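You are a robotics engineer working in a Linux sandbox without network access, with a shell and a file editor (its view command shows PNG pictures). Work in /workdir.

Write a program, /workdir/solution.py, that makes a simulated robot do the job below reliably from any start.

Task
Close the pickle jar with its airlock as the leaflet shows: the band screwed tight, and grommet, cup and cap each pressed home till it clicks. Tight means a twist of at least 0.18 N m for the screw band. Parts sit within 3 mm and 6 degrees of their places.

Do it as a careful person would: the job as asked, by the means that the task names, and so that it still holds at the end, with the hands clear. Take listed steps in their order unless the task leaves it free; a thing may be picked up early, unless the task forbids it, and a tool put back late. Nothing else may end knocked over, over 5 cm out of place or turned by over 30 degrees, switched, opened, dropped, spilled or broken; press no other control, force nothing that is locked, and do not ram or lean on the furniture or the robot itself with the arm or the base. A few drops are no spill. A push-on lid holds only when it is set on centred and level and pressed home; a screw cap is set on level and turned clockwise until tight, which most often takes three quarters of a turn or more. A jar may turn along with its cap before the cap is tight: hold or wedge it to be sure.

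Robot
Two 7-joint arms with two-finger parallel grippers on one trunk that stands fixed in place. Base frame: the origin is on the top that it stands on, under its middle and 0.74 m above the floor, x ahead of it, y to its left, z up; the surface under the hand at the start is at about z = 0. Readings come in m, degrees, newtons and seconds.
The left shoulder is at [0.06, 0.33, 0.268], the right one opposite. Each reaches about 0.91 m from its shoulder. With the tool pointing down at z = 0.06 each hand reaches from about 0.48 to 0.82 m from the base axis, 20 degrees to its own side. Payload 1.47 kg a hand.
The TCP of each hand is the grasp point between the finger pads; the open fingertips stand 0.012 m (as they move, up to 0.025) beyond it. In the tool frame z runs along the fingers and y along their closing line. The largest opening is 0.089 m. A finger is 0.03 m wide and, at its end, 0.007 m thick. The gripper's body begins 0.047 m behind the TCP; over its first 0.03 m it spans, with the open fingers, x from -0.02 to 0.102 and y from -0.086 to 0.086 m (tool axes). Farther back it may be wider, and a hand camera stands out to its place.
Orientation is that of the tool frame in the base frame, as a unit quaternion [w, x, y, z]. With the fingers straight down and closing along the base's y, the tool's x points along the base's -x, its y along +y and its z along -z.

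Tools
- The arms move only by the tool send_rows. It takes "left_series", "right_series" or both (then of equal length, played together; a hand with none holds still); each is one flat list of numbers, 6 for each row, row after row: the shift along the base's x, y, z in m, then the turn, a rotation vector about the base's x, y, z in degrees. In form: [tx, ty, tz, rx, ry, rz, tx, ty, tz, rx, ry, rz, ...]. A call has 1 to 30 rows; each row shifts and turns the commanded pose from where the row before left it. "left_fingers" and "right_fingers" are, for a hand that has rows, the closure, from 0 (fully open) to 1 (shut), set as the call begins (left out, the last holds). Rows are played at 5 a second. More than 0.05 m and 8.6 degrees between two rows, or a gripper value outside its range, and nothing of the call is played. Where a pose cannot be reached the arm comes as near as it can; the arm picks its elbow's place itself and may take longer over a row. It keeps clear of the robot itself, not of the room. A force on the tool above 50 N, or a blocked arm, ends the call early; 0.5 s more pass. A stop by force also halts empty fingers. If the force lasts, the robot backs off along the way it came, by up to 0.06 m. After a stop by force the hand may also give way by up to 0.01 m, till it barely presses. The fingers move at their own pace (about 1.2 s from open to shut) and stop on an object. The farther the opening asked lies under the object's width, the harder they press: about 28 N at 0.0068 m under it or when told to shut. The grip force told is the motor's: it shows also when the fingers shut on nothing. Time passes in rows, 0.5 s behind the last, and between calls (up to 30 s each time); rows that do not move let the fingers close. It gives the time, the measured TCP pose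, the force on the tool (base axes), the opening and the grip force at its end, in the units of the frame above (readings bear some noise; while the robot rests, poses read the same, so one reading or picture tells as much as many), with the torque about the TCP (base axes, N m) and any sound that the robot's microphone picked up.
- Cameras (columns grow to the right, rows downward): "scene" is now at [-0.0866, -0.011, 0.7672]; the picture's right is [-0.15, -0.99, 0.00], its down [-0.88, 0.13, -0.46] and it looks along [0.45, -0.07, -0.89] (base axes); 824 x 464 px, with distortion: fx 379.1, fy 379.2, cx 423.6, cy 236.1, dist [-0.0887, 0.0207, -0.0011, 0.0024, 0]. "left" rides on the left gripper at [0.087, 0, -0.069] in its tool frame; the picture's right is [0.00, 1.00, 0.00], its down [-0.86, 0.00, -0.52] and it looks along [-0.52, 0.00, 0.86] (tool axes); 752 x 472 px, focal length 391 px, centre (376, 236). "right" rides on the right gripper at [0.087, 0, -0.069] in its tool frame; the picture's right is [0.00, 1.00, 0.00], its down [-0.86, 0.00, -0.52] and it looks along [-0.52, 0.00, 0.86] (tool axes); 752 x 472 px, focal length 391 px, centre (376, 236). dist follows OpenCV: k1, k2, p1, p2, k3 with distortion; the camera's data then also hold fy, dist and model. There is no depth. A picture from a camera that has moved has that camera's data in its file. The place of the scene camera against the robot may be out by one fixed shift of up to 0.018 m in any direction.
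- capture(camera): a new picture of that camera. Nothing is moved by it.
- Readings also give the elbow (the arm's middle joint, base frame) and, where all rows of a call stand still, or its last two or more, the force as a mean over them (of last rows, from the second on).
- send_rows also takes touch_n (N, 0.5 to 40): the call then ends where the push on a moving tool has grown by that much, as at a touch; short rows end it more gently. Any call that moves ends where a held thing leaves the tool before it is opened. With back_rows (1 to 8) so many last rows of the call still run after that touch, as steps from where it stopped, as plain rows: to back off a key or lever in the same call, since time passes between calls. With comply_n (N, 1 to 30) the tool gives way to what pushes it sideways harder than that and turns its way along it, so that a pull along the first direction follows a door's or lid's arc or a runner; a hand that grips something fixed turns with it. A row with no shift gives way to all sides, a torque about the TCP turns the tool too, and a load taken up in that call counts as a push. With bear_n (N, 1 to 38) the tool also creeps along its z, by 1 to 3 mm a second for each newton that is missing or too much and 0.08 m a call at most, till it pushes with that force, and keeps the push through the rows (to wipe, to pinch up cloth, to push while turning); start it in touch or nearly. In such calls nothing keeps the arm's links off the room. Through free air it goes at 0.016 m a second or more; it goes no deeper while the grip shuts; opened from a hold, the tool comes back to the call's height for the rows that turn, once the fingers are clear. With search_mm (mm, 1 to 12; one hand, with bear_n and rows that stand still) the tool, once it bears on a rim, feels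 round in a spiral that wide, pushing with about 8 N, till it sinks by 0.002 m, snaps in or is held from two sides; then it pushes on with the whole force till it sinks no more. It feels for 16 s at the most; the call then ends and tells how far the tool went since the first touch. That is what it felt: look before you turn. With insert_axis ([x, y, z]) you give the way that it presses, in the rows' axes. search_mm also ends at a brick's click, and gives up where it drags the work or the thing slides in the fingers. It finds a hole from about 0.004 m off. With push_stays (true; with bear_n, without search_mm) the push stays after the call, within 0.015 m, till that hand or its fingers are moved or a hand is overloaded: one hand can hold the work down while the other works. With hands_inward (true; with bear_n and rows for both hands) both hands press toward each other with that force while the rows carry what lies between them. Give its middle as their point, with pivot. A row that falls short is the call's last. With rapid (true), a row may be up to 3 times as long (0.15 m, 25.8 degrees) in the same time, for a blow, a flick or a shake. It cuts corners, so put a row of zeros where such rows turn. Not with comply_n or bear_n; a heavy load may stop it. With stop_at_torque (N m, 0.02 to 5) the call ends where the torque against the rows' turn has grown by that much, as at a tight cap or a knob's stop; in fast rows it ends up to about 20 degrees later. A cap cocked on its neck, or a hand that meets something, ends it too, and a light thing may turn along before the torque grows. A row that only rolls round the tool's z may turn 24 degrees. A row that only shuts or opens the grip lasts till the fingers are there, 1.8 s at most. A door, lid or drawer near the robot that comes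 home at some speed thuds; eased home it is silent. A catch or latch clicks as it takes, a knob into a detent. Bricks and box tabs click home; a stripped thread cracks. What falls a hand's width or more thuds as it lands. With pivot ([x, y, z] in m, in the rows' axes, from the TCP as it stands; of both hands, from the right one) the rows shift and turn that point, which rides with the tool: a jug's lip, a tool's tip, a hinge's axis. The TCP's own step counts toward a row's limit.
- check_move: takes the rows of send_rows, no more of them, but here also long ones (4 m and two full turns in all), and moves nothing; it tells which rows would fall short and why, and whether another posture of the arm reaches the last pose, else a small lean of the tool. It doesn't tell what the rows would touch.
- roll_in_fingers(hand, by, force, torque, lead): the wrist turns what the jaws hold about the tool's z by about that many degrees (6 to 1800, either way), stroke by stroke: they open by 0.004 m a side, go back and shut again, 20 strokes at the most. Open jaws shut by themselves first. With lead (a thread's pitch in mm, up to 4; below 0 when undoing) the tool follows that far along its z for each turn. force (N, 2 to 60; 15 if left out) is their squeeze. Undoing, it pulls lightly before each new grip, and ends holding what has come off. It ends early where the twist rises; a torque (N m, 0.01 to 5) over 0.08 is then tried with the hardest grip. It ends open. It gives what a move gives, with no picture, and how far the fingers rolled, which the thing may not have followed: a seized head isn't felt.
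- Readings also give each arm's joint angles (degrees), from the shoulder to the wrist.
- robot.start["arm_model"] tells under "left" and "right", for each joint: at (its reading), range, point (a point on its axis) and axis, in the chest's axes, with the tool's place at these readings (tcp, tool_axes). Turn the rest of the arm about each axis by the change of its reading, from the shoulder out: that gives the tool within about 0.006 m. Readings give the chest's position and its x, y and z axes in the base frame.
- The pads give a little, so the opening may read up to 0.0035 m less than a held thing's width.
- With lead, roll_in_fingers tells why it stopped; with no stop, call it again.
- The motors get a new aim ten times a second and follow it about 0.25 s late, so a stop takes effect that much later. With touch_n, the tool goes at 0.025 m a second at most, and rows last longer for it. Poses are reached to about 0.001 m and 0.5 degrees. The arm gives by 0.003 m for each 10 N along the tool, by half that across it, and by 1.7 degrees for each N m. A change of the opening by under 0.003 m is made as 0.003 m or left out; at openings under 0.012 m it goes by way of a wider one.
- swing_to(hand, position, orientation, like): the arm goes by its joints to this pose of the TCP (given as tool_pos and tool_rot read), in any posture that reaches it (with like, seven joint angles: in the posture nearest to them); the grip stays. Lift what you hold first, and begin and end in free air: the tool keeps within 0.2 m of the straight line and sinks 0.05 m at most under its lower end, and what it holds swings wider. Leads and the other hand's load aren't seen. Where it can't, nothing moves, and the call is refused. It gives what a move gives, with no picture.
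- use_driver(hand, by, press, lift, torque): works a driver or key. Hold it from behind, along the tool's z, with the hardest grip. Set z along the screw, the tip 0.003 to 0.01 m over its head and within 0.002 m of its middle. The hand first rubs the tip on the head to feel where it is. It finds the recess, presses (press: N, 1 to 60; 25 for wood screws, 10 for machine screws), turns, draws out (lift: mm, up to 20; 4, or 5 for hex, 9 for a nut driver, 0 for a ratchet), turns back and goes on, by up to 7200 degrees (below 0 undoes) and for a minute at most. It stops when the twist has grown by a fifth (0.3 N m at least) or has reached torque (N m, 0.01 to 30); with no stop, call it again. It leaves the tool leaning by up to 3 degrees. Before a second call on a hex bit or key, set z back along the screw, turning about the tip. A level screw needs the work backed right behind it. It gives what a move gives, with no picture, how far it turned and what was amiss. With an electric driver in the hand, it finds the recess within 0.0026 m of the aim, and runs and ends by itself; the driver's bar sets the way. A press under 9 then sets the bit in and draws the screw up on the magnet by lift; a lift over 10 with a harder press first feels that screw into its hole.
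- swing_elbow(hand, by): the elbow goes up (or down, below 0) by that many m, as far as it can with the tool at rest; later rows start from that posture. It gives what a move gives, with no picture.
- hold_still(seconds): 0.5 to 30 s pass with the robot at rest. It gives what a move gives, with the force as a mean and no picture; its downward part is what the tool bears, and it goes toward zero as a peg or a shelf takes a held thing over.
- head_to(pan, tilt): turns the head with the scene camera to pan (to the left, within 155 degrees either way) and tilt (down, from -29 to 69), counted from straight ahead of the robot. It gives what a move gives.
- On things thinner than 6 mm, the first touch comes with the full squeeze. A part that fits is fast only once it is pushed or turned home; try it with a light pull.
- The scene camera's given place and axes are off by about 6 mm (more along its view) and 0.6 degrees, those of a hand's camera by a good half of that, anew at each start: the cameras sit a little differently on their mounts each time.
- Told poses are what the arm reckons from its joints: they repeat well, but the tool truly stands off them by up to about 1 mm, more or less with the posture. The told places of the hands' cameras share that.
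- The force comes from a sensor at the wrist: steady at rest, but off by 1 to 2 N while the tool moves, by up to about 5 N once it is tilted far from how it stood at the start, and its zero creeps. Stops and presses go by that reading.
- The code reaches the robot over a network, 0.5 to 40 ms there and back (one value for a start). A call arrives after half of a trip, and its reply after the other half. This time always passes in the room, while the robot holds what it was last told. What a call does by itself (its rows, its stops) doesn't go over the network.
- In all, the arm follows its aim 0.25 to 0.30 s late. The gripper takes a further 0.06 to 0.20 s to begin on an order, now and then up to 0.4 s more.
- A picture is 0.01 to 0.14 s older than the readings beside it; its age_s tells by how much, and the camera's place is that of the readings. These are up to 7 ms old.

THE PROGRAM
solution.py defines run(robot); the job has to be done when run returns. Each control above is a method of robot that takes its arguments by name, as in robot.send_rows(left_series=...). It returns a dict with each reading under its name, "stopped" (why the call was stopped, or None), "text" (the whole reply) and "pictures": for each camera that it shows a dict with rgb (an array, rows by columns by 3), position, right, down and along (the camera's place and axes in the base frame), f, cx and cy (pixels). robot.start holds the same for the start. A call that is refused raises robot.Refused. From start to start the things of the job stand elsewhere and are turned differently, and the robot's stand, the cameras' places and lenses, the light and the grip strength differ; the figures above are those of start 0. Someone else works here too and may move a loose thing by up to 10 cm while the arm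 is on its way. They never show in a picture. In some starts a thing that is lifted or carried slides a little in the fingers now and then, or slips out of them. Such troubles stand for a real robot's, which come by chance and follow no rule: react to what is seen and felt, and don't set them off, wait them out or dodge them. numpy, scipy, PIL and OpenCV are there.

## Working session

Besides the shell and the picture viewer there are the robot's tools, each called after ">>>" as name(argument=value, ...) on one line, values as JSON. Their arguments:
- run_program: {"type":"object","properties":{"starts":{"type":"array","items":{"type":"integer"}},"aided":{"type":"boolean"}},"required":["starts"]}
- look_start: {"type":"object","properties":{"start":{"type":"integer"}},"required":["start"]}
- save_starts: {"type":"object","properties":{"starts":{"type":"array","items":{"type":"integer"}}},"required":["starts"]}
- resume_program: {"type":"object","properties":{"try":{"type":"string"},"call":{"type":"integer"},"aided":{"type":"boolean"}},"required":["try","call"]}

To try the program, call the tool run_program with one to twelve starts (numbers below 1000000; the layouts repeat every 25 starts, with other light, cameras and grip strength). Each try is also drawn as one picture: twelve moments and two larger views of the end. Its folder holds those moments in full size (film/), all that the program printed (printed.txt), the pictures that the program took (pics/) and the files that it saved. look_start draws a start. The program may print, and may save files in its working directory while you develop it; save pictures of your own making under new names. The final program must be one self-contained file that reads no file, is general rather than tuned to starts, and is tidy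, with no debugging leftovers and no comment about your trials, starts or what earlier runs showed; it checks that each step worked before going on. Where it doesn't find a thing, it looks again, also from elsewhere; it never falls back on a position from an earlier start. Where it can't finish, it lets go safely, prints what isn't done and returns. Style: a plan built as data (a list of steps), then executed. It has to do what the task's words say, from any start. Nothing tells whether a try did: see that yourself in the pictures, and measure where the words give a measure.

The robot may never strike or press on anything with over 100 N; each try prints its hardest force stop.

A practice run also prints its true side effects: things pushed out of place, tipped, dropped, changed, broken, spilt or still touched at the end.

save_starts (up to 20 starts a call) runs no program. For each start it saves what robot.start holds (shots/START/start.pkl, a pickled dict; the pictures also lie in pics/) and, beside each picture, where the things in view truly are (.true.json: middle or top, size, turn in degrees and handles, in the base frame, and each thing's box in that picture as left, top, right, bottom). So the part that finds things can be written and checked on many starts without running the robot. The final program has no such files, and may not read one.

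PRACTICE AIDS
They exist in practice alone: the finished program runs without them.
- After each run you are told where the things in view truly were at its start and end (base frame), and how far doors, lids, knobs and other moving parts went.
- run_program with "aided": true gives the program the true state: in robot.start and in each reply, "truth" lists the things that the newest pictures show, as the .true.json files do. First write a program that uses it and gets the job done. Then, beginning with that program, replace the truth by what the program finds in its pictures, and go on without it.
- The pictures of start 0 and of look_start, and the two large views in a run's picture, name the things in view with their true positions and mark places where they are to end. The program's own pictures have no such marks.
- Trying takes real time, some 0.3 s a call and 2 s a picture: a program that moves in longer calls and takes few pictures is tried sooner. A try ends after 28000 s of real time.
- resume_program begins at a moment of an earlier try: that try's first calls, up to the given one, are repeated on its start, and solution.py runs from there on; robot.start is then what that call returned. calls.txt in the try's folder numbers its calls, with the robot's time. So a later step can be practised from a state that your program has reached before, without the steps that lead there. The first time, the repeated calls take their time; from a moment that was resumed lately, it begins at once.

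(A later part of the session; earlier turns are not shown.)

```bash
cd /workdir && cat src/d_rig.py src/e_scene.py
```

```text
# ----------------------------------------------------------------------------------------------
# The robot's controls
# ----------------------------------------------------------------------------------------------
class Setback(Exception):
    """A step did not go as planned; it may be tried anew."""


class Impasse(Exception):
    """The job can't go on."""


def as_list(values):
    return [float(v) for v in np.ravel(values)]


class Rig:
    """Calls the robot and keeps its latest readings."""

    def __init__(self, robot):
        self.robot = robot
        self.state = dict(robot.start)
        self.aim = {}      # the commanded pose of each hand, where it is known
        self.snaps = 0     # how many clicks have been heard

    def call(self, control, **arguments):
        self.aim.pop(arguments.get("hand"), None)
        reply = getattr(self.robot, control)(**arguments)
        self.state.update(reply)
        self.snaps += any(sound in str(reply.get("heard")) for sound in ("snap", "click"))
        return reply

    def pose(self, hand):
        w, x, y, z = self.state[hand + "_tool_rot"]
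        return Pose(np.array(self.state[hand + "_tool_pos"]), Rotation.from_quat([x, y, z, w]).as_matrix())

    def posture(self, hand):
        return np.radians(self.state[hand + "_joint angles"])

    def width(self, hand):
        return self.state[hand + "_width"]

    def force(self, hand):
        return np.array(self.state[hand + "_force"])

    def moment(self, hand):
        return np.array(self.state[hand + "_moment"])

    def squeeze(self, hand):
        return self.state[hand + "_gripper_force"]

    def rows(self, hand, rows, width=None, **options):
        """Plays rows; tells why they were stopped, or None."""
        if width is not None:
            options[hand + "_fingers"] = float(np.clip(1 - width / OPEN, 0, 1))
        self.aim.pop(hand, None)
        return self.call("send_rows", **{hand + "_series": as_list(rows)}, **options)["stopped"]

    def line(self, hand, goal, step=0.025, **options):
        known, now = hand in self.aim, self.aim.get(hand, self.pose(hand))
        shift, spin = goal.p - now.p, np.degrees(to_rotvec(goal.R @ now.R.T))
        count = min(int(max(norm(shift) / step, norm(spin) / 7)) + 1, 30)
        stopped = self.rows(hand, np.tile(np.r_[shift, spin] / count, (count, 1)), **options)
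        if known and not stopped and norm(self.pose(hand).p - goal.p) < 1.3 * MM:
            self.aim[hand] = goal
        return stopped

    def stay(self, hand, count=1, width=None, **options):
        return self.rows(hand, np.zeros((count, 6)), width, **options)

    def fingers(self, hand, width):
        aim = self.aim.get(hand)
        if not self.stay(hand, 1, width) and aim:
            self.aim[hand] = aim

    def swing(self, hand, q, splits=3):
        """Swings to a posture, in halves if the whole is refused; tells whether the arm is in it."""
        pose = tool_pose(hand, q)
        x, y, z, w = Rotation.from_matrix(pose.R).as_quat()
        try:
            stopped = self.call("swing_to", hand=hand, position=as_list(pose.p), orientation=as_list([w, x, y, z]),
                                like=as_list(np.degrees(q)))["stopped"]
        except self.robot.Refused:
            half = (self.posture(hand) + q) / 2
            return splits > 0 and self.swing(hand, half, splits - 1) and self.swing(hand, q, splits - 1)
        if stopped:
            raise Setback(f"the {hand} arm was stopped on its way: {stopped}")
        self.aim[hand] = pose
        strays = norm(arm_balls(hand, self.posture(hand))[0] - arm_balls(hand, q)[0])
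        return strays[ARM_BALLS[:, 0] > 1].max() < 0.05

    def swing_through(self, hand, route):
        """Follows a route in pieces short enough for the arm to keep to it."""
        for goal in route:
            start = self.posture(hand)
            pieces = int(np.abs(goal - start)[:6].max() / 0.9) + 1
            if not all(self.swing(hand, start + (goal - start) * k / pieces) for k in range(1, pieces + 1)):
                return False
        return True


# ----------------------------------------------------------------------------------------------
# What stands where
# ----------------------------------------------------------------------------------------------
STANCES = [UP, -UP] + [turn(heading(a), tilt) @ UP for tilt in range(15, 180, 15)
                       for a in np.linspace(0, 360, int(24 * np.sin(np.radians(tilt))), endpoint=False)]
UPRIGHT = (.01, .01, .01)


def crossing_point(sightings, level):
    """The point nearest to some lines of sight (picture, pixel), and loosely to a level."""
    A, b = 0.02 * np.outer(UP, UP), 0.02 * level * UP
    for picture, pixel in sightings:
        ray = picture.rays(pixel)
        side = np.eye(3) - np.outer(ray, ray)
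        A, b = A + side, b + side @ picture.camera.p
    return np.linalg.solve(A, b)


def level_crosswise(pose):
    """The same pose of a round part, turned about its axis so that its y is level."""
    y = np.cross(UP, pose.axis) if 1 < pose.tilt < 179 else EY - pose.axis[1] * pose.axis
    return Pose(pose.p, np.c_[np.cross(unit(y), pose.axis), unit(y), pose.axis])


def upturned(part, pose):
    return pose @ Pose(2 * part.shape.middle, TOOL_DOWN)


def mouth_as_seen(part, pose, pictures):
    """A tube with one open end looks alike both ways round; this turns its pose so that it opens where a hole shows."""
    if not part.mouth:
        return pose
    ring, evidence = np.array([heading(a) for a in range(0, 360, 20)]), 0
    for picture, end in product(pictures, (-1, 1)):
        middle = end * part.shape.height / 2 * UP
        facing = end * unit(pose.to_local(picture.camera.p) - middle)[2]
        hole, rim = (pose.to_world(middle + ring * radius) for radius in (part.mouth / 2, (part.mouth + part.shape.radius) / 2))
        if facing > 0.25 and picture.shows(hole).all():
            contrast = np.median(picture.lightness(rim)) - np.percentile(picture.lightness(hole), 30)
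            evidence -= end * facing * np.clip(contrast - 0.3, -0.1, 0.5)
    return upturned(part, pose) if evidence < -0.12 else pose


class Scene:
    """The places of the jar, the loose parts and the things round them, as last seen."""

    def __init__(self):
        self.jar, self.jar_is_sure = None, False
        self.leaflet, self.boards = [], []
        self.loose = {}     # the poses of parts that are not on their seats
        self.lost = {}      # where parts that have gone were last
        self.mounted = {}   # the heights of the parts on the jar

    def on_jar(self, height):
        return Pose(self.jar.p + height * UP, self.jar.R)

    def neck(self):
        return Body(NECK, self.on_jar(JAR_HEIGHT - NECK.height / 2))

    def stack(self, see_through=False):
        return [self.neck()] + [Body(part.shape, self.on_jar(height)) for part, height in self.mounted.items()
                                if not (see_through and part.clear)]

    def bodies(self, without=None, see_through=False):
        """Everything that a hand may run into; or, seeing through what is clear, everything that hides."""
        loose = [Body(part.shape, pose) for part, pose in self.loose.items() if part is not without]
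        jar = [Body(JAR, self.jar)] + self.stack(see_through)[see_through:] if self.jar else []
        return self.leaflet + self.boards + loose + jar

    def obstacles(self, without=None):
        unseen = [ALL_LOW_THINGS] * (self.jar is None) + [ANY_LEAFLET] * (not self.leaflet)
        return self.bodies(without) + FIXTURES + unseen

    def tower(self):
        """The jar's neck and all that is on it, as one body."""
        feet = [(body.pose.p[2] - body.shape.height / 2) / MM for body in self.stack()]
        shape = Solid(*[(inner, outer, round(bottom + foot - min(feet), 1), round(top + foot - min(feet), 1))
                        for body, foot in zip(self.stack(), feet) for inner, outer, bottom, top in body.shape.given])
        return Body(shape, self.on_jar(min(feet) * MM + shape.height / 2 - self.jar.p[2]))

    def screens(self, without=None):
        return self.bodies(without, see_through=True)

    def floor_under(self, points):
        """Height of the table or board under each point."""
        level = np.zeros(len(points))
        for board in self.boards:
            if board.shape is BOARD:
                level[board.distance(points * [1, 1, 0] + board.pose.p[2] * UP) < 0] = 2 * BOARD.half[2]
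        return level

    def candidates(self, pictures, colour, extent, level, screens):
        """Places where a colour shows, the clearest first, each with the pictures that show it."""
        sightings, groups = [(picture, pixel, picture.on_level(pixel, level), merit) for picture in pictures
                             for pixel, merit in picture.spots(colour, extent, level, screens + FIXTURES)], []
        for sighting in sightings:
            group = next((g for g in groups if norm(g[0][2] - sighting[2]) < 0.012 + extent / 3
                          and all(s[0] is not sighting[0] for s in g)), None)
            groups.append([sighting]) if group is None else group.append(sighting)
        groups.sort(key=lambda group: -sum(s[3] for s in group))
        return [(crossing_point([s[:2] for s in group], level), [s[0] for s in group]) for group in groups]

    def find_leaflet(self, pictures):
        """Finds the edge on which the leaflet's front stands, and sets up its two sheets behind that."""
        points = [np.zeros((0, 3))]
        for picture in pictures:
            paper = cv2.morphologyEx(np.uint8(picture.mask(PAPER_COLOUR)), cv2.MORPH_CLOSE, np.ones((5, 5), np.uint8))
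            for contour in cv2.findContours(paper, cv2.RETR_EXTERNAL, cv2.CHAIN_APPROX_NONE)[0]:
                if cv2.contourArea(contour) > 1500:
                    rim = picture.on_level(contour[::3, 0], 0)
                    rim = rim[(rim[:, 0] > 0.2) & within_work_area(rim)]
                    points.append(rim[picture.coloured(rim - 0.008 * EX, TABLE_COLOUR)])
        points = np.vstack(points)
        if len(points) < 30:
            return
        tallies = [(np.convolve(np.histogram(points @ heading(a), np.arange(-0.6, 1.2, 0.002))[0], [1, 1, 1], "same"), a)
                   for a in range(-50, 51)]
        tally, bearing = max(tallies, key=lambda t: t[0].max())
        front, out, along = -0.599 + 0.002 * tally.argmax(), heading(bearing), heading(bearing + 90)
        edge = np.unique(np.round(points[np.abs(points @ out - front) < 0.004] @ along / 0.004)) * 0.004
        edge = max((edge[(edge >= start) & (edge < start + LEAFLET_WIDTH + 0.006)] for start in edge), key=len)
        first, last = edge[0], edge[-1]
        width = max(2 * LEAFLET_WIDTH - (last - first), LEAFLET_WIDTH)
        lean = np.degrees(np.arctan2(LEAFLET_DEPTH / 2, LEAFLET_HEIGHT))
        sheet = Block(0.012, width, np.hypot(LEAFLET_DEPTH / 2, LEAFLET_HEIGHT))
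        middle = (front + LEAFLET_DEPTH / 2) * out + (first + last) / 2 * along + LEAFLET_HEIGHT / 2 * UP
        self.leaflet = [Body(sheet, Pose(middle - side * LEAFLET_DEPTH / 4 * out, turn(UP, bearing) @ turn(EY, side * lean))
                             @ standing(side * 4 * MM * EX)) for side in (1, -1)]

    def find_boards(self, pictures):
        """Finds the pale boards in a view from above that is pieced together from the pictures."""
        step, top = 0.004, 2 * BOARD.half[2]
        grid = np.stack(np.meshgrid(np.arange(0, 0.55, step), np.arange(-0.74, 0.74, step), [top]), -1)[:, :, 0]
        points, votes = grid.reshape(-1, 3), 0
        for picture in pictures:
            votes = votes + picture.shows(points, self.screens()) * (2 * picture.coloured(points, BOARD_COLOUR) - 1.0)
        wood = np.float32(np.sign(votes)).reshape(grid.shape[:2])
        offsets = np.stack(np.meshgrid(*[np.arange(-46, 47) * step] * 2, [0]), -1)[:, :, 0]
        responses = []
        for bearing in range(0, 180, 3):
            depth = BOARD.distance(offsets @ turn(UP, bearing))
            inside, around = depth < 0, (depth >= 0) & (depth < 0.016)
            kernel = np.float32(inside / inside.sum() - around / around.sum())
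            responses.append(cv2.filter2D(wood, -1, kernel, borderType=cv2.BORDER_CONSTANT))
        responses, self.boards = np.array(responses), []
        while responses.max() > 0.8 and len(self.boards) < 6:
            k, row, column = np.unravel_index(responses.argmax(), responses.shape)
            board = Body(BOARD, Pose(grid[row, column] - top / 2 * UP, turn(UP, 3 * k)))
            responses[:, board.distance(grid) < 0.03] = 0
            board.pose = fit(board, pictures, leeway((8, 8, .1), (.01, .01, 3)), self.screens(), 5 * MM).pose
            self.boards.append(board)
            for side in (1, -1):
                socket = Body(SOCKET, board.pose @ standing([side * SOCKET_OFFSET, 0, (top + SOCKET.height) / 2]))
                seen = fit(socket, pictures, leeway((2, 2, 3), (.01, .01, .01)), self.screens(), 5 * MM, 1.5 * MM)
                if seen.support > 0.5 and self.colour_share(Body(SOCKET, seen.pose), BOARD_COLOUR, pictures, []) > 0.4:
                    self.boards.append(socket)

    def has_been_rearranged(self, pictures):
        """Whether the pictures show that a board or the leaflet is no longer where it was."""
        screens = self.screens()
        for board in self.boards:
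            if board.shape is BOARD:
                seen = fit(board, pictures, leeway((2, 2, .1), (.01, .01, .5)), [s for s in screens if s is not board])
                if seen.count > 100 and (seen.support < 0.3 or norm(seen.pose.p - board.pose.p) > 4 * MM):
                    return True
        for sheet in self.leaflet[:1]:
            foot = sheet.pose.to_world(np.outer(np.linspace(-0.8, 0.8, 30), EY * sheet.shape.half) - UP * sheet.shape.half)
            before, behind = (foot * [1, 1, 0] + way * unit(sheet.pose.R[:, 0] * [1, 1, 0]) for way in (-0.02, 0.02))
            steps = np.concatenate([(1 * picture.coloured(behind, PAPER_COLOUR) - picture.coloured(before, PAPER_COLOUR))[
                picture.shows(before, screens) & picture.shows(behind, screens[2:])] for picture in pictures] + [[]])
            return len(steps) > 15 and steps.mean() < 0.2
        return False

    def find_jar(self, pictures):
        """Finds the jar by its colour, then its outline and its neck; tells whether it did."""
        screens, best = self.leaflet, None
        for place, showing in self.candidates(pictures, JAR_COLOUR, 0.125, 0.07, screens)[:4]:
            for bearing in range(0, 90, 15):
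                seen = fit(Body(JAR, Pose(place * [1, 1, 0], turn(UP, bearing))), showing[:3],
                           leeway((15, 15, .1), (.01, .01, 10)), screens, 16 * MM)
                if best is None or seen.merit > best.merit:
                    best = seen
        if best is None or best.support < 0.45:
            return False
        self.jar = best.pose
        return True

    def fit_tower(self, pictures, wobble=0.8 * MM):
        """Sets the jar's place by its neck and what is on it, if they show near where they should."""
        tower = self.tower()
        seen = fit(tower, pictures, leeway((6, 6, 1), UPRIGHT), self.leaflet, 8 * MM, wobble)
        if seen.count < 60 or seen.support < 0.45:
            return False
        self.jar, self.jar_is_sure = self.jar.shifted((seen.pose.p - tower.pose.p) * [1, 1, 0]), True
        return True

    def update_jar(self, pictures):
        """Confirms the jar where it was or finds it elsewhere; notes if there is a doubt."""
        before, should_show = self.jar, False
        if not pictures or before and self.fit_tower(pictures):
            return
        if before:
            seen = fit(Body(JAR, before), pictures, leeway((3, 3, .1), (.01, .01, 5)), self.leaflet, 5 * MM)
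            should_show = seen.count > 60
            if should_show and seen.support > 0.45:
                return
        found = self.find_jar(pictures)
        if not (found and self.fit_tower(pictures)):
            self.jar = before or self.jar
            self.jar_is_sure &= not (found or should_show)

    @staticmethod
    def colour_share(body, colour, pictures, screens):
        core = body.pose.to_world(body.shape.core)
        found = np.concatenate([picture.coloured(core, colour)[picture.shows(core, screens)] for picture in pictures])
        return found.mean() if len(found) > 5 else 0.0

    def looks_right(self, part, seen, pictures, screens, support=0.5):
        return (seen.support > support and seen.count > 20
                and self.colour_share(Body(part.shape, seen.pose), part.colour, pictures, screens) > 0.3)

    def find_part(self, part, pictures, near=None):
        """Fits a part in any stance to the patches of its colour, on the table or on the jar."""
        screens, best = self.screens(part), None
        found = self.candidates(pictures, part.colour, part.shape.extent, 0.017, screens)
        if self.jar:
            found += [c for c in self.candidates(pictures, part.colour, part.shape.extent, part.seat, screens)
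                      if norm((c[0] - self.jar.p)[:2]) < 0.06]
        if near is not None:
            found.sort(key=lambda c: norm(c[0] - near))
        for place, showing in found[:5]:
            showing = sorted(showing, key=lambda picture: norm(picture.camera.p - place))[:3]
            seen = self.best_stance(part, place, showing, screens)
            if self.jar and norm((seen.pose.p - self.jar.p)[:2]) < 0.008:
                seated = self.fit_on_jar(part, showing)
                if seated.support > seen.support - 0.13 and self.is_seated(part, seated.pose):
                    seen = seated
            if self.looks_right(part, seen, showing, screens) and (best is None or seen.merit > best.merit):
                best = seen
                if best.support > 0.66:
                    break
        return best

    def on_seat(self, part):
        """A part on its seat, or with None the jar's neck, and the bodies that hide some of it there."""
        others = [Body(p.shape, self.on_jar(height)) for p, height in self.mounted.items() if p is not part and not p.clear]
        body = Body(part.shape, self.on_jar(self.mounted.get(part, part.seat))) if part else self.neck()
        return body, others + [self.neck()] * (part in (GUARD, SEAL))

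    def fit_on_jar(self, part, pictures):
        body, screens = self.on_seat(part)
        return fit(body, pictures, leeway((3, 3, 1.5), (2, 2, .01) if part else UPRIGHT), screens, 4 * MM, 0.2 * MM)

    def best_stance(self, part, place, pictures, screens):
        ranked = []
        for axis in STANCES:
            body = Body(part.shape, standing(place, axis) @ standing(-part.shape.middle))
            core, merit = body.pose.to_world(part.shape.core), 0.7 * (abs(axis[2]) == 1)
            for picture in pictures:
                outline = Outline(body, picture, screens)
                if len(outline) > 8:
                    shift, edges = outline.best_shift(4 * MM / picture.pixel_size(place))
                    merit += edges + 0.3 * picture.coloured(core, part.colour, shift).mean()
            ranked.append((merit, body))
        ranked.sort(key=lambda r: -r[0])
        fits = [fit(body, pictures, leeway((6, 6, 6), (15, 15, .01)), screens, 5 * MM) for _, body in ranked[:10]]

        def likelihood(seen):
            return seen.merit - 40 * seen.count * max(self.unrest(part, seen.pose) - 4 * MM, 0)

        fits = [fit(Body(part.shape, pose), pictures, leeway((4, 4, 4), (10, 10, .01)), screens, 2 * MM)
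                for seen in sorted(fits, key=likelihood)[-3:] for pose in (seen.pose, upturned(part, seen.pose))]
        return max(fits, key=likelihood)

    def unrest(self, part, pose):
        """How far a part at a pose would float above what is under it, or be sunk into it."""
        hull = Body(part.shape, pose).hull()
        return abs(min([hull[:, 2].min()] + [body.distance(hull).min() for body in self.bodies(part)]))

    def refit(self, part, pose, pictures):
        """Fits a part near a pose, flat on the table or a board if it nearly is; None if it isn't there."""
        start, slack = level_crosswise(pose), leeway((2, 2, 2), (3, 3, .01))
        spin, tilt = start.inverse() @ pose, 90 * round(pose.tilt / 90)
        flat = start.turned(align(pose.axis, unit(pose.axis * ([1, 1, 0] if tilt == 90 else UP))))
        lift = self.floor_under(pose.p[None])[0] - Body(part.shape, flat).hull()[:, 2].min()
        if abs(pose.tilt - tilt) < 6 and abs(lift) < 5 * MM:
            start = flat.shifted(lift * UP)
            slack = leeway((.3, 3, 3), (4, .1, .01)) if tilt == 90 else leeway((3, 3, .3), UPRIGHT)
        screens = self.screens(part)
        seen = fit(Body(part.shape, start), pictures, slack, screens, 5 * MM, swell=0.2 * MM)
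        return seen.pose @ spin if self.looks_right(part, seen, pictures, screens, 0.38) else None

    def update_part(self, part, pictures):
        seen = pictures and self.find_part(part, pictures, self.loose[part].p if part in self.loose else None)
        if seen:
            self.loose[part] = mouth_as_seen(part, self.refit(part, seen.pose, pictures) or seen.pose, pictures)
        return bool(seen)

    def review(self, pictures, but):
        """Looks for the loose parts that these pictures should show and do not."""
        for part, pose in list(self.loose.items()):
            body, screens = Body(part.shape, pose), self.screens(part)
            showing = [picture for picture in pictures if picture.shows(body.hull(), screens).mean() > 0.6]
            if part is not but and showing and self.colour_share(body, part.colour, showing, screens) < 0.2:
                self.update_part(part, pictures)

    def is_seated(self, part, pose):
        off = pose.p - self.on_jar(self.mounted.get(part, part.seat)).p
        return norm(off[:2]) < 2.6 * MM and abs(off[2]) < 2.4 * MM and pose.tilt < 5.5

    def mount(self, part):
        self.loose.pop(part, None)
        self.mounted[part] = part.seat

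    def unmount(self, part):
        """Notes that a part, and so all that came after it, may not be on its seat."""
        for later in PARTS[PARTS.index(part):]:
            if later in self.mounted:
                self.loose[later] = self.on_jar(self.mounted.pop(later))
```

```bash
cd /workdir && cat src/f_arms.py src/g_look.py
```

```text
# ----------------------------------------------------------------------------------------------
# Moving the arms
# ----------------------------------------------------------------------------------------------
PARKED = np.radians([-150, -14, 0, 112, 0, 82, 0])  # back and outward, so that the shoulder is off the work too


@dataclass
class Load:
    """A part in the hand."""
    part: Part
    hold: Pose      # the part in the tool's axes; its y lies along the closing line
    width: float    # its width where it is gripped, unsqueezed
    closed: float   # the fingers' opening on it
    tries: float = 0  # how often it has been brought to its seat in this hold

    def shape(self):
        return Solid(*self.part.shape.given, squash=self.closed / self.width if self.part.squeeze < 1 else 1)

    def balls(self):
        points = self.hold.to_world(self.shape().hull[::2])
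        return np.c_[points, np.full(len(points), MM)]


class Arms:
    """Moves one arm at a time round the things of the scene, while the other is parked."""

    def __init__(self, rig, scene):
        self.rig, self.scene = rig, scene
        self.rng = np.random.default_rng(0)
        self.hand, self.load = "left", None

    def space(self, hand=None, without=None):
        hand = hand or self.hand
        other = self.rig.posture(OTHER[hand]) if hand == self.hand else PARKED
        return Space(hand, [body.distance for body in self.scene.obstacles(without)], other)

    def pose(self):
        return self.rig.pose(self.hand)

    def posture(self):
        return self.rig.posture(self.hand)

    def balls(self):
        balls = hand_balls(self.rig.width(self.hand))
        return np.vstack([balls, self.load.balls()]) if self.load else balls

    def grips(self, part, width):
        """Whether the fingers hold a part by a wall of some width; a soft part may give."""
        return self.rig.squeeze(self.hand) > 3 and part.squeeze * width - 0.004 < self.rig.width(self.hand) < width + 0.004

    def check_load(self):
        """Raises a setback if the load is gone; fingers that lose their hold for a moment may take it up again."""
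        if self.load:
            if not self.grips(self.load.part, self.load.width):
                self.rig.stay(self.hand, 5)
            self.load.closed = self.rig.width(self.hand)
            if not self.grips(self.load.part, self.load.width):
                part, self.load = self.load.part, None
                self.scene.lost[part] = self.pose().p
                raise Setback(f"the {part.name} has slipped out of the fingers")

    def switch_to(self, hand):
        if hand != self.hand:
            self.park()
            self.hand = hand

    def park(self):
        if np.abs(self.posture() - PARKED).max() > 0.2 and not self.travel(PARKED):
            raise Setback(f"the {self.hand} arm finds no way to its rest")

    def travel(self, goal):
        """Swings to a posture, planning anew where the arm strays; tells whether it got there."""
        for attempt in range(4):
            if attempt == 2:
                self.back_out()
            routes = list(islice(self.space().routes(self.posture(), goal, self.balls(), self.rng), attempt + 1))
            if not routes:
                return False
            route = routes[-1]
            try:
                arrived = self.rig.swing_through(self.hand, route)
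            finally:
                self.check_load()
            if arrived:
                return True
        return False

    def back_out(self):
        """Takes the hand a little way toward open space in a straight line."""
        way = SHOULDER[self.hand] + [0.3, 0, 0.1] - self.pose().p
        for shift in (0.08 * unit(way), 0.05 * UP, 0.04 * unit(way)):
            if self.can_glide(self.pose().shifted(shift), margin=0.01):
                self.glide(self.pose().shifted(shift))
                break

    def can_glide(self, goal, without=None, margin=0.0):
        return self.space(without=without).line(self.posture(), goal, self.balls(), margin) is not None

    def glide(self, goal, step=0.025, **options):
        """Moves the tool in a straight line; tells whether a touch ended the move."""
        if self.space().line(self.posture(), goal, NO_BALLS) is None:
            raise Setback(f"the {self.hand} arm has no room for a straight move")
        for _ in range(2):
            stopped = self.rig.line(self.hand, goal, step, **options)
            self.check_load()
            if stopped or norm(self.pose().p - goal.p) < 1.3 * MM:
                break
        if not (stopped and "touch_n" in options) and norm(self.pose().p - goal.p) > 4 * MM:
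            raise Setback(f"the {self.hand} hand fell short: {stopped}")
        return bool(stopped)

    def rise_to(self, level, way=UP):
        """Goes along a way till the hand and its load are above a level, as far as there is room."""
        balls = self.balls()
        need = level - (self.pose().to_world(balls[:, :3])[:, 2] - balls[:, 3]).min()
        for length in np.linspace(need, 0, 6)[:-1] if need > 2 * MM else ():
            goal = self.pose().shifted(way * length)
            if self.can_glide(goal):
                self.glide(goal)
                break


# ----------------------------------------------------------------------------------------------
# Looking
# ----------------------------------------------------------------------------------------------
SURVEY = (("left", 0.0), ("left", 0.22), ("left", 0.45), ("right", -0.1), ("right", -0.33), ("right", -0.55))


def aimed(target, bearing, slant, distance):
    """The tool's pose from which its camera looks at a point, slanting from the vertical toward a bearing."""
    R = turn(UP, bearing) @ turn(EY, angle_between(NOMINAL_MOUNT.axis, UP) - slant) @ TOOL_DOWN
    return Pose(target - R @ (NOMINAL_MOUNT.p + distance * NOMINAL_MOUNT.axis), R)


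class Eyes:
    """Takes the hands' cameras to good places and keeps the scene up to date."""

    def __init__(self, arms):
        self.arms, self.rig, self.scene = arms, arms.rig, arms.scene
        self.mounts = {hand: (NOMINAL_MOUNT, 0.0) for hand in HANDS}
        self.casts = {}

    def own_screens(self, hand, q):
        other = self.rig.posture(OTHER[hand]) if hand == self.arms.hand else PARKED
        balls = np.vstack([whole_arm(hand, q)[:len(ARM_BALLS)], whole_arm(OTHER[hand], other), MAST_BALLS])
        return [Body(Balls(balls), standing([0, 0, 0]))]

    def load_screen(self, tool):
        load = self.arms.load
        return [Body(load.shape(), tool @ load.hold)] if load else []

    def view(self, hand, tool, q):
        return View(tool, self.mounts[hand][0], self.rig.width(hand), self.rig.robot.start["pictures"][hand],
                    self.own_screens(hand, q) + self.load_screen(tool))

    def picture(self, of_load=False):
        hand, tool = self.arms.hand, self.arms.pose()
        shot, width = self.rig.robot.capture(camera=hand)["pictures"][hand], self.rig.width(hand)
        if hand not in self.casts:
            self.casts[hand] = Picture(shot, tool.p, NOMINAL_MOUNT, width).colour_cast()
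        if self.mounts[hand][1] < 0.9 and width > 0.06 and not self.arms.load:
            measured = measure_mount(Picture(shot, tool.p, NOMINAL_MOUNT, width))
            self.mounts[hand] = max(self.mounts[hand], measured, key=lambda mount: mount[1])
        screens = self.own_screens(hand, self.arms.posture()) + ([] if of_load else self.load_screen(tool))
        return Picture(shot, tool.p, self.mounts[hand][0], width, screens, self.casts[hand])

    def free_hands(self):
        return (self.arms.hand,) if self.arms.load else HANDS

    def standpoints(self, hand, poses, most=4.0):
        """Cost, pose and posture for those of some poses that a hand can take with room to spare."""
        space, near = self.arms.space(hand), self.rig.posture(hand)
        balls = self.arms.balls() if hand == self.arms.hand else hand_balls(OPEN)
        return [(cost + 0.4 * (hand != self.arms.hand), pose, q) for pose in poses if space.tool_gap(pose, balls) > 0.012
                for cost, q in space.postures(pose, near, 1) if cost < most]

    def go_and_look(self, hand, q):
        self.arms.switch_to(hand)
        return self.picture() if self.arms.travel(q) else None

    def overlook(self, hand, place, bearing=0.0):
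        """A wide picture of the table round a place, if the hand can get to take one."""
        poses = [aimed(place, bearing + more, slant, 0.42) for more in (0, -40, 40) for slant in (12, 25)]
        for _, _, q in (self.standpoints(hand, poses[:1], 1.5) + sorted(self.standpoints(hand, poses[1:], 1.5), key=first))[:3]:
            picture = self.go_and_look(hand, q)
            if picture:
                return [picture]
        return []

    def survey(self, anew=False):
        """Looks over the whole table, from other places if it is done anew, and notes what stands where."""
        pictures = []
        for hand, y in SURVEY if self.arms.hand == "left" else SURVEY[::-1]:
            if hand in self.free_hands():
                x, aside, bearing = self.arms.rng.uniform([0.08, -0.1, -70], [0.42, 0.1, 70]) if anew else (0.29, 0, 0)
                pictures += self.overlook(hand, np.array([x, y + aside, 0]), bearing)
        scene = self.scene
        if not (anew and scene.leaflet):
            scene.find_leaflet(pictures)
        scene.update_jar(pictures)
        if not (anew and scene.boards):
            scene.find_boards(pictures)
        for part in PARTS:
            if part not in scene.mounted and not (self.arms.load and self.arms.load.part is part):
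                scene.update_part(part, pictures)

    def look_at(self, body, screens, count=2, distance=0.26, hands=()):
        """Pictures of a body from clearly different sides."""
        options = []
        for hand in hands or self.free_hands():
            poses = [aimed(body.pose.p, bearing, slant, distance) for bearing in range(0, 360, 30) for slant in (10, 28, 44)]
            options += [(cost, hand, q, self.view(hand, pose, q)) for cost, pose, q in self.standpoints(hand, poses)]
        if not options:
            return []
        shown = np.array([len(Outline(body, view, screens)) for *_, view in options])
        costs = np.array([cost for cost, *_ in options]) + 3 * (1 - shown / max(shown.max(), 1))
        costs += self.arms.rng.uniform(0, 0.15, len(costs))
        pictures = []
        for _ in range(min(count + 3, len(options))):
            k = costs.argmin()
            costs[k] = np.inf
            picture = self.go_and_look(*options[k][1:3])
            if picture:
                pictures.append(picture)
                if len(pictures) == count:
                    break
                apart = np.array([angle_between(view.camera.axis, picture.camera.axis) for *_, view in options])
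                costs += 4 * np.maximum(0, 1 - apart / 45) + np.array([hand != self.arms.hand for _, hand, *_ in options])
        return pictures

    def locate_jar(self):
        """Makes sure of the jar's place."""
        scene = self.scene
        for attempt in range(5):
            if scene.jar and attempt < 2:
                before, scene.jar_is_sure = scene.jar, False
                scene.update_jar(self.look_at(scene.tower(), scene.leaflet, distance=0.26 + 0.06 * attempt))
                if scene.jar_is_sure and norm(scene.jar.p - before.p) < 0.03:
                    return
            else:
                self.survey(anew=True)
                if scene.jar_is_sure:
                    return
        raise Setback("the jar is not to be seen")

    def locate(self, part):
        """The pose of a loose part, from near by; it is searched for if it isn't where it was."""
        scene = self.scene
        for attempt in range(14):
            if part in scene.loose:
                before = scene.loose[part]
                pictures = self.look_at(Body(part.shape, before), scene.screens(part), 2 + (before.tilt > 10 or attempt > 0))
                scene.update_jar(pictures)
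                if attempt == 0 and scene.has_been_rearranged(pictures):
                    self.survey()
                    continue
                if scene.update_part(part, pictures) and norm(scene.loose[part].p - before.p) < 0.025:
                    scene.review(pictures, part)
                    if not scene.jar_is_sure:
                        self.locate_jar()
                    return scene.loose[part]
                if scene.loose[part] is before:
                    scene.lost[part] = scene.loose.pop(part).p
            elif part in scene.lost:
                place = scene.lost.pop(part) * [1, 1, 0]
                hand = self.arms.hand
                scene.update_part(part, self.overlook(hand, place, -40) + self.overlook(hand, place, 40))
            else:
                self.survey(anew=True)
        raise Impasse(f"the {part.name} is nowhere to be seen")

    def peer_at(self, body, screens):
        """Pictures of a body under the hand from its left and right, if may be without turning the tool."""
        arms, home = self.arms, self.arms.pose()
        space, balls, q = arms.space(), arms.balls(), arms.posture()
        side = unit(home.R[:, 1] * [1, 1, 0])
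        ahead, pictures = np.cross(side, UP), []
        for sign in (1, -1):
            options = []
            for x, y, z in product(np.arange(-0.12, 0.13, 0.03), (0.045, 0.025), (0, 0.03, 0.06, 0.12)):
                pose = home.shifted(x * ahead + sign * y * side + z * UP)
                view = View(pose, self.mounts[arms.hand][0], self.rig.width(arms.hand),
                            self.rig.robot.start["pictures"][arms.hand], self.load_screen(pose))
                steepness = unit(view.camera.p - body.pose.p)[2]
                options.append((len(Outline(body, view, screens)) * np.clip(steepness, 0.25, 0.85) * (0.7 + 7 * y), pose))
            for merit, pose in sorted(options, key=first, reverse=True)[:25]:
                there = merit > 5 and space.line(q, pose, balls, 0.008)
                if there and arms.can_glide(pose, margin=0.008) and space.line(there[0], home, balls):
                    arms.glide(pose)
                    pictures.append(self.picture())
                    break
        if not pictures:
            pictures = self.look_at(body, screens, hands=[arms.hand])
            if not arms.travel(q):
                raise Setback("the hand finds no way back over the jar")
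        return pictures

    def measure_hold(self):
        """Sees how the load lies between the fingers; it may have slid down or swung about their closing line."""
        load, picture = self.arms.load, self.picture(of_load=True)
        shape, expected = load.shape(), picture.tool @ load.hold
        slack = leeway((2.5, .5, 6) if expected.tilt < 35 else (4, .5, 4), (.01, 8, .01))
        steady = fit(Body(shape, expected), [picture], leeway((.5, .5, .8), (.01, .2, .01)), swell=0.8 * MM)
        slid = [fit(Body(shape, expected.turned(turn(expected.R[:, 1], swing))), [picture], slack, reach=9 * MM,
                    swell=0.008 * shape.radius) for swing in (0, -14, 14, -28, 28)]
        seen = max([steady] + slid, key=lambda result: result.support - 0.04 * (result is not steady)
                   - 0.006 * angle_between(result.pose.axis, expected.axis) - 10 * norm(result.pose.p - expected.p))
        if seen.support > 0.35:
            load.hold = picture.tool.inverse() @ mouth_as_seen(load.part, seen.pose, [picture])
        return seen.support > 0.35
```

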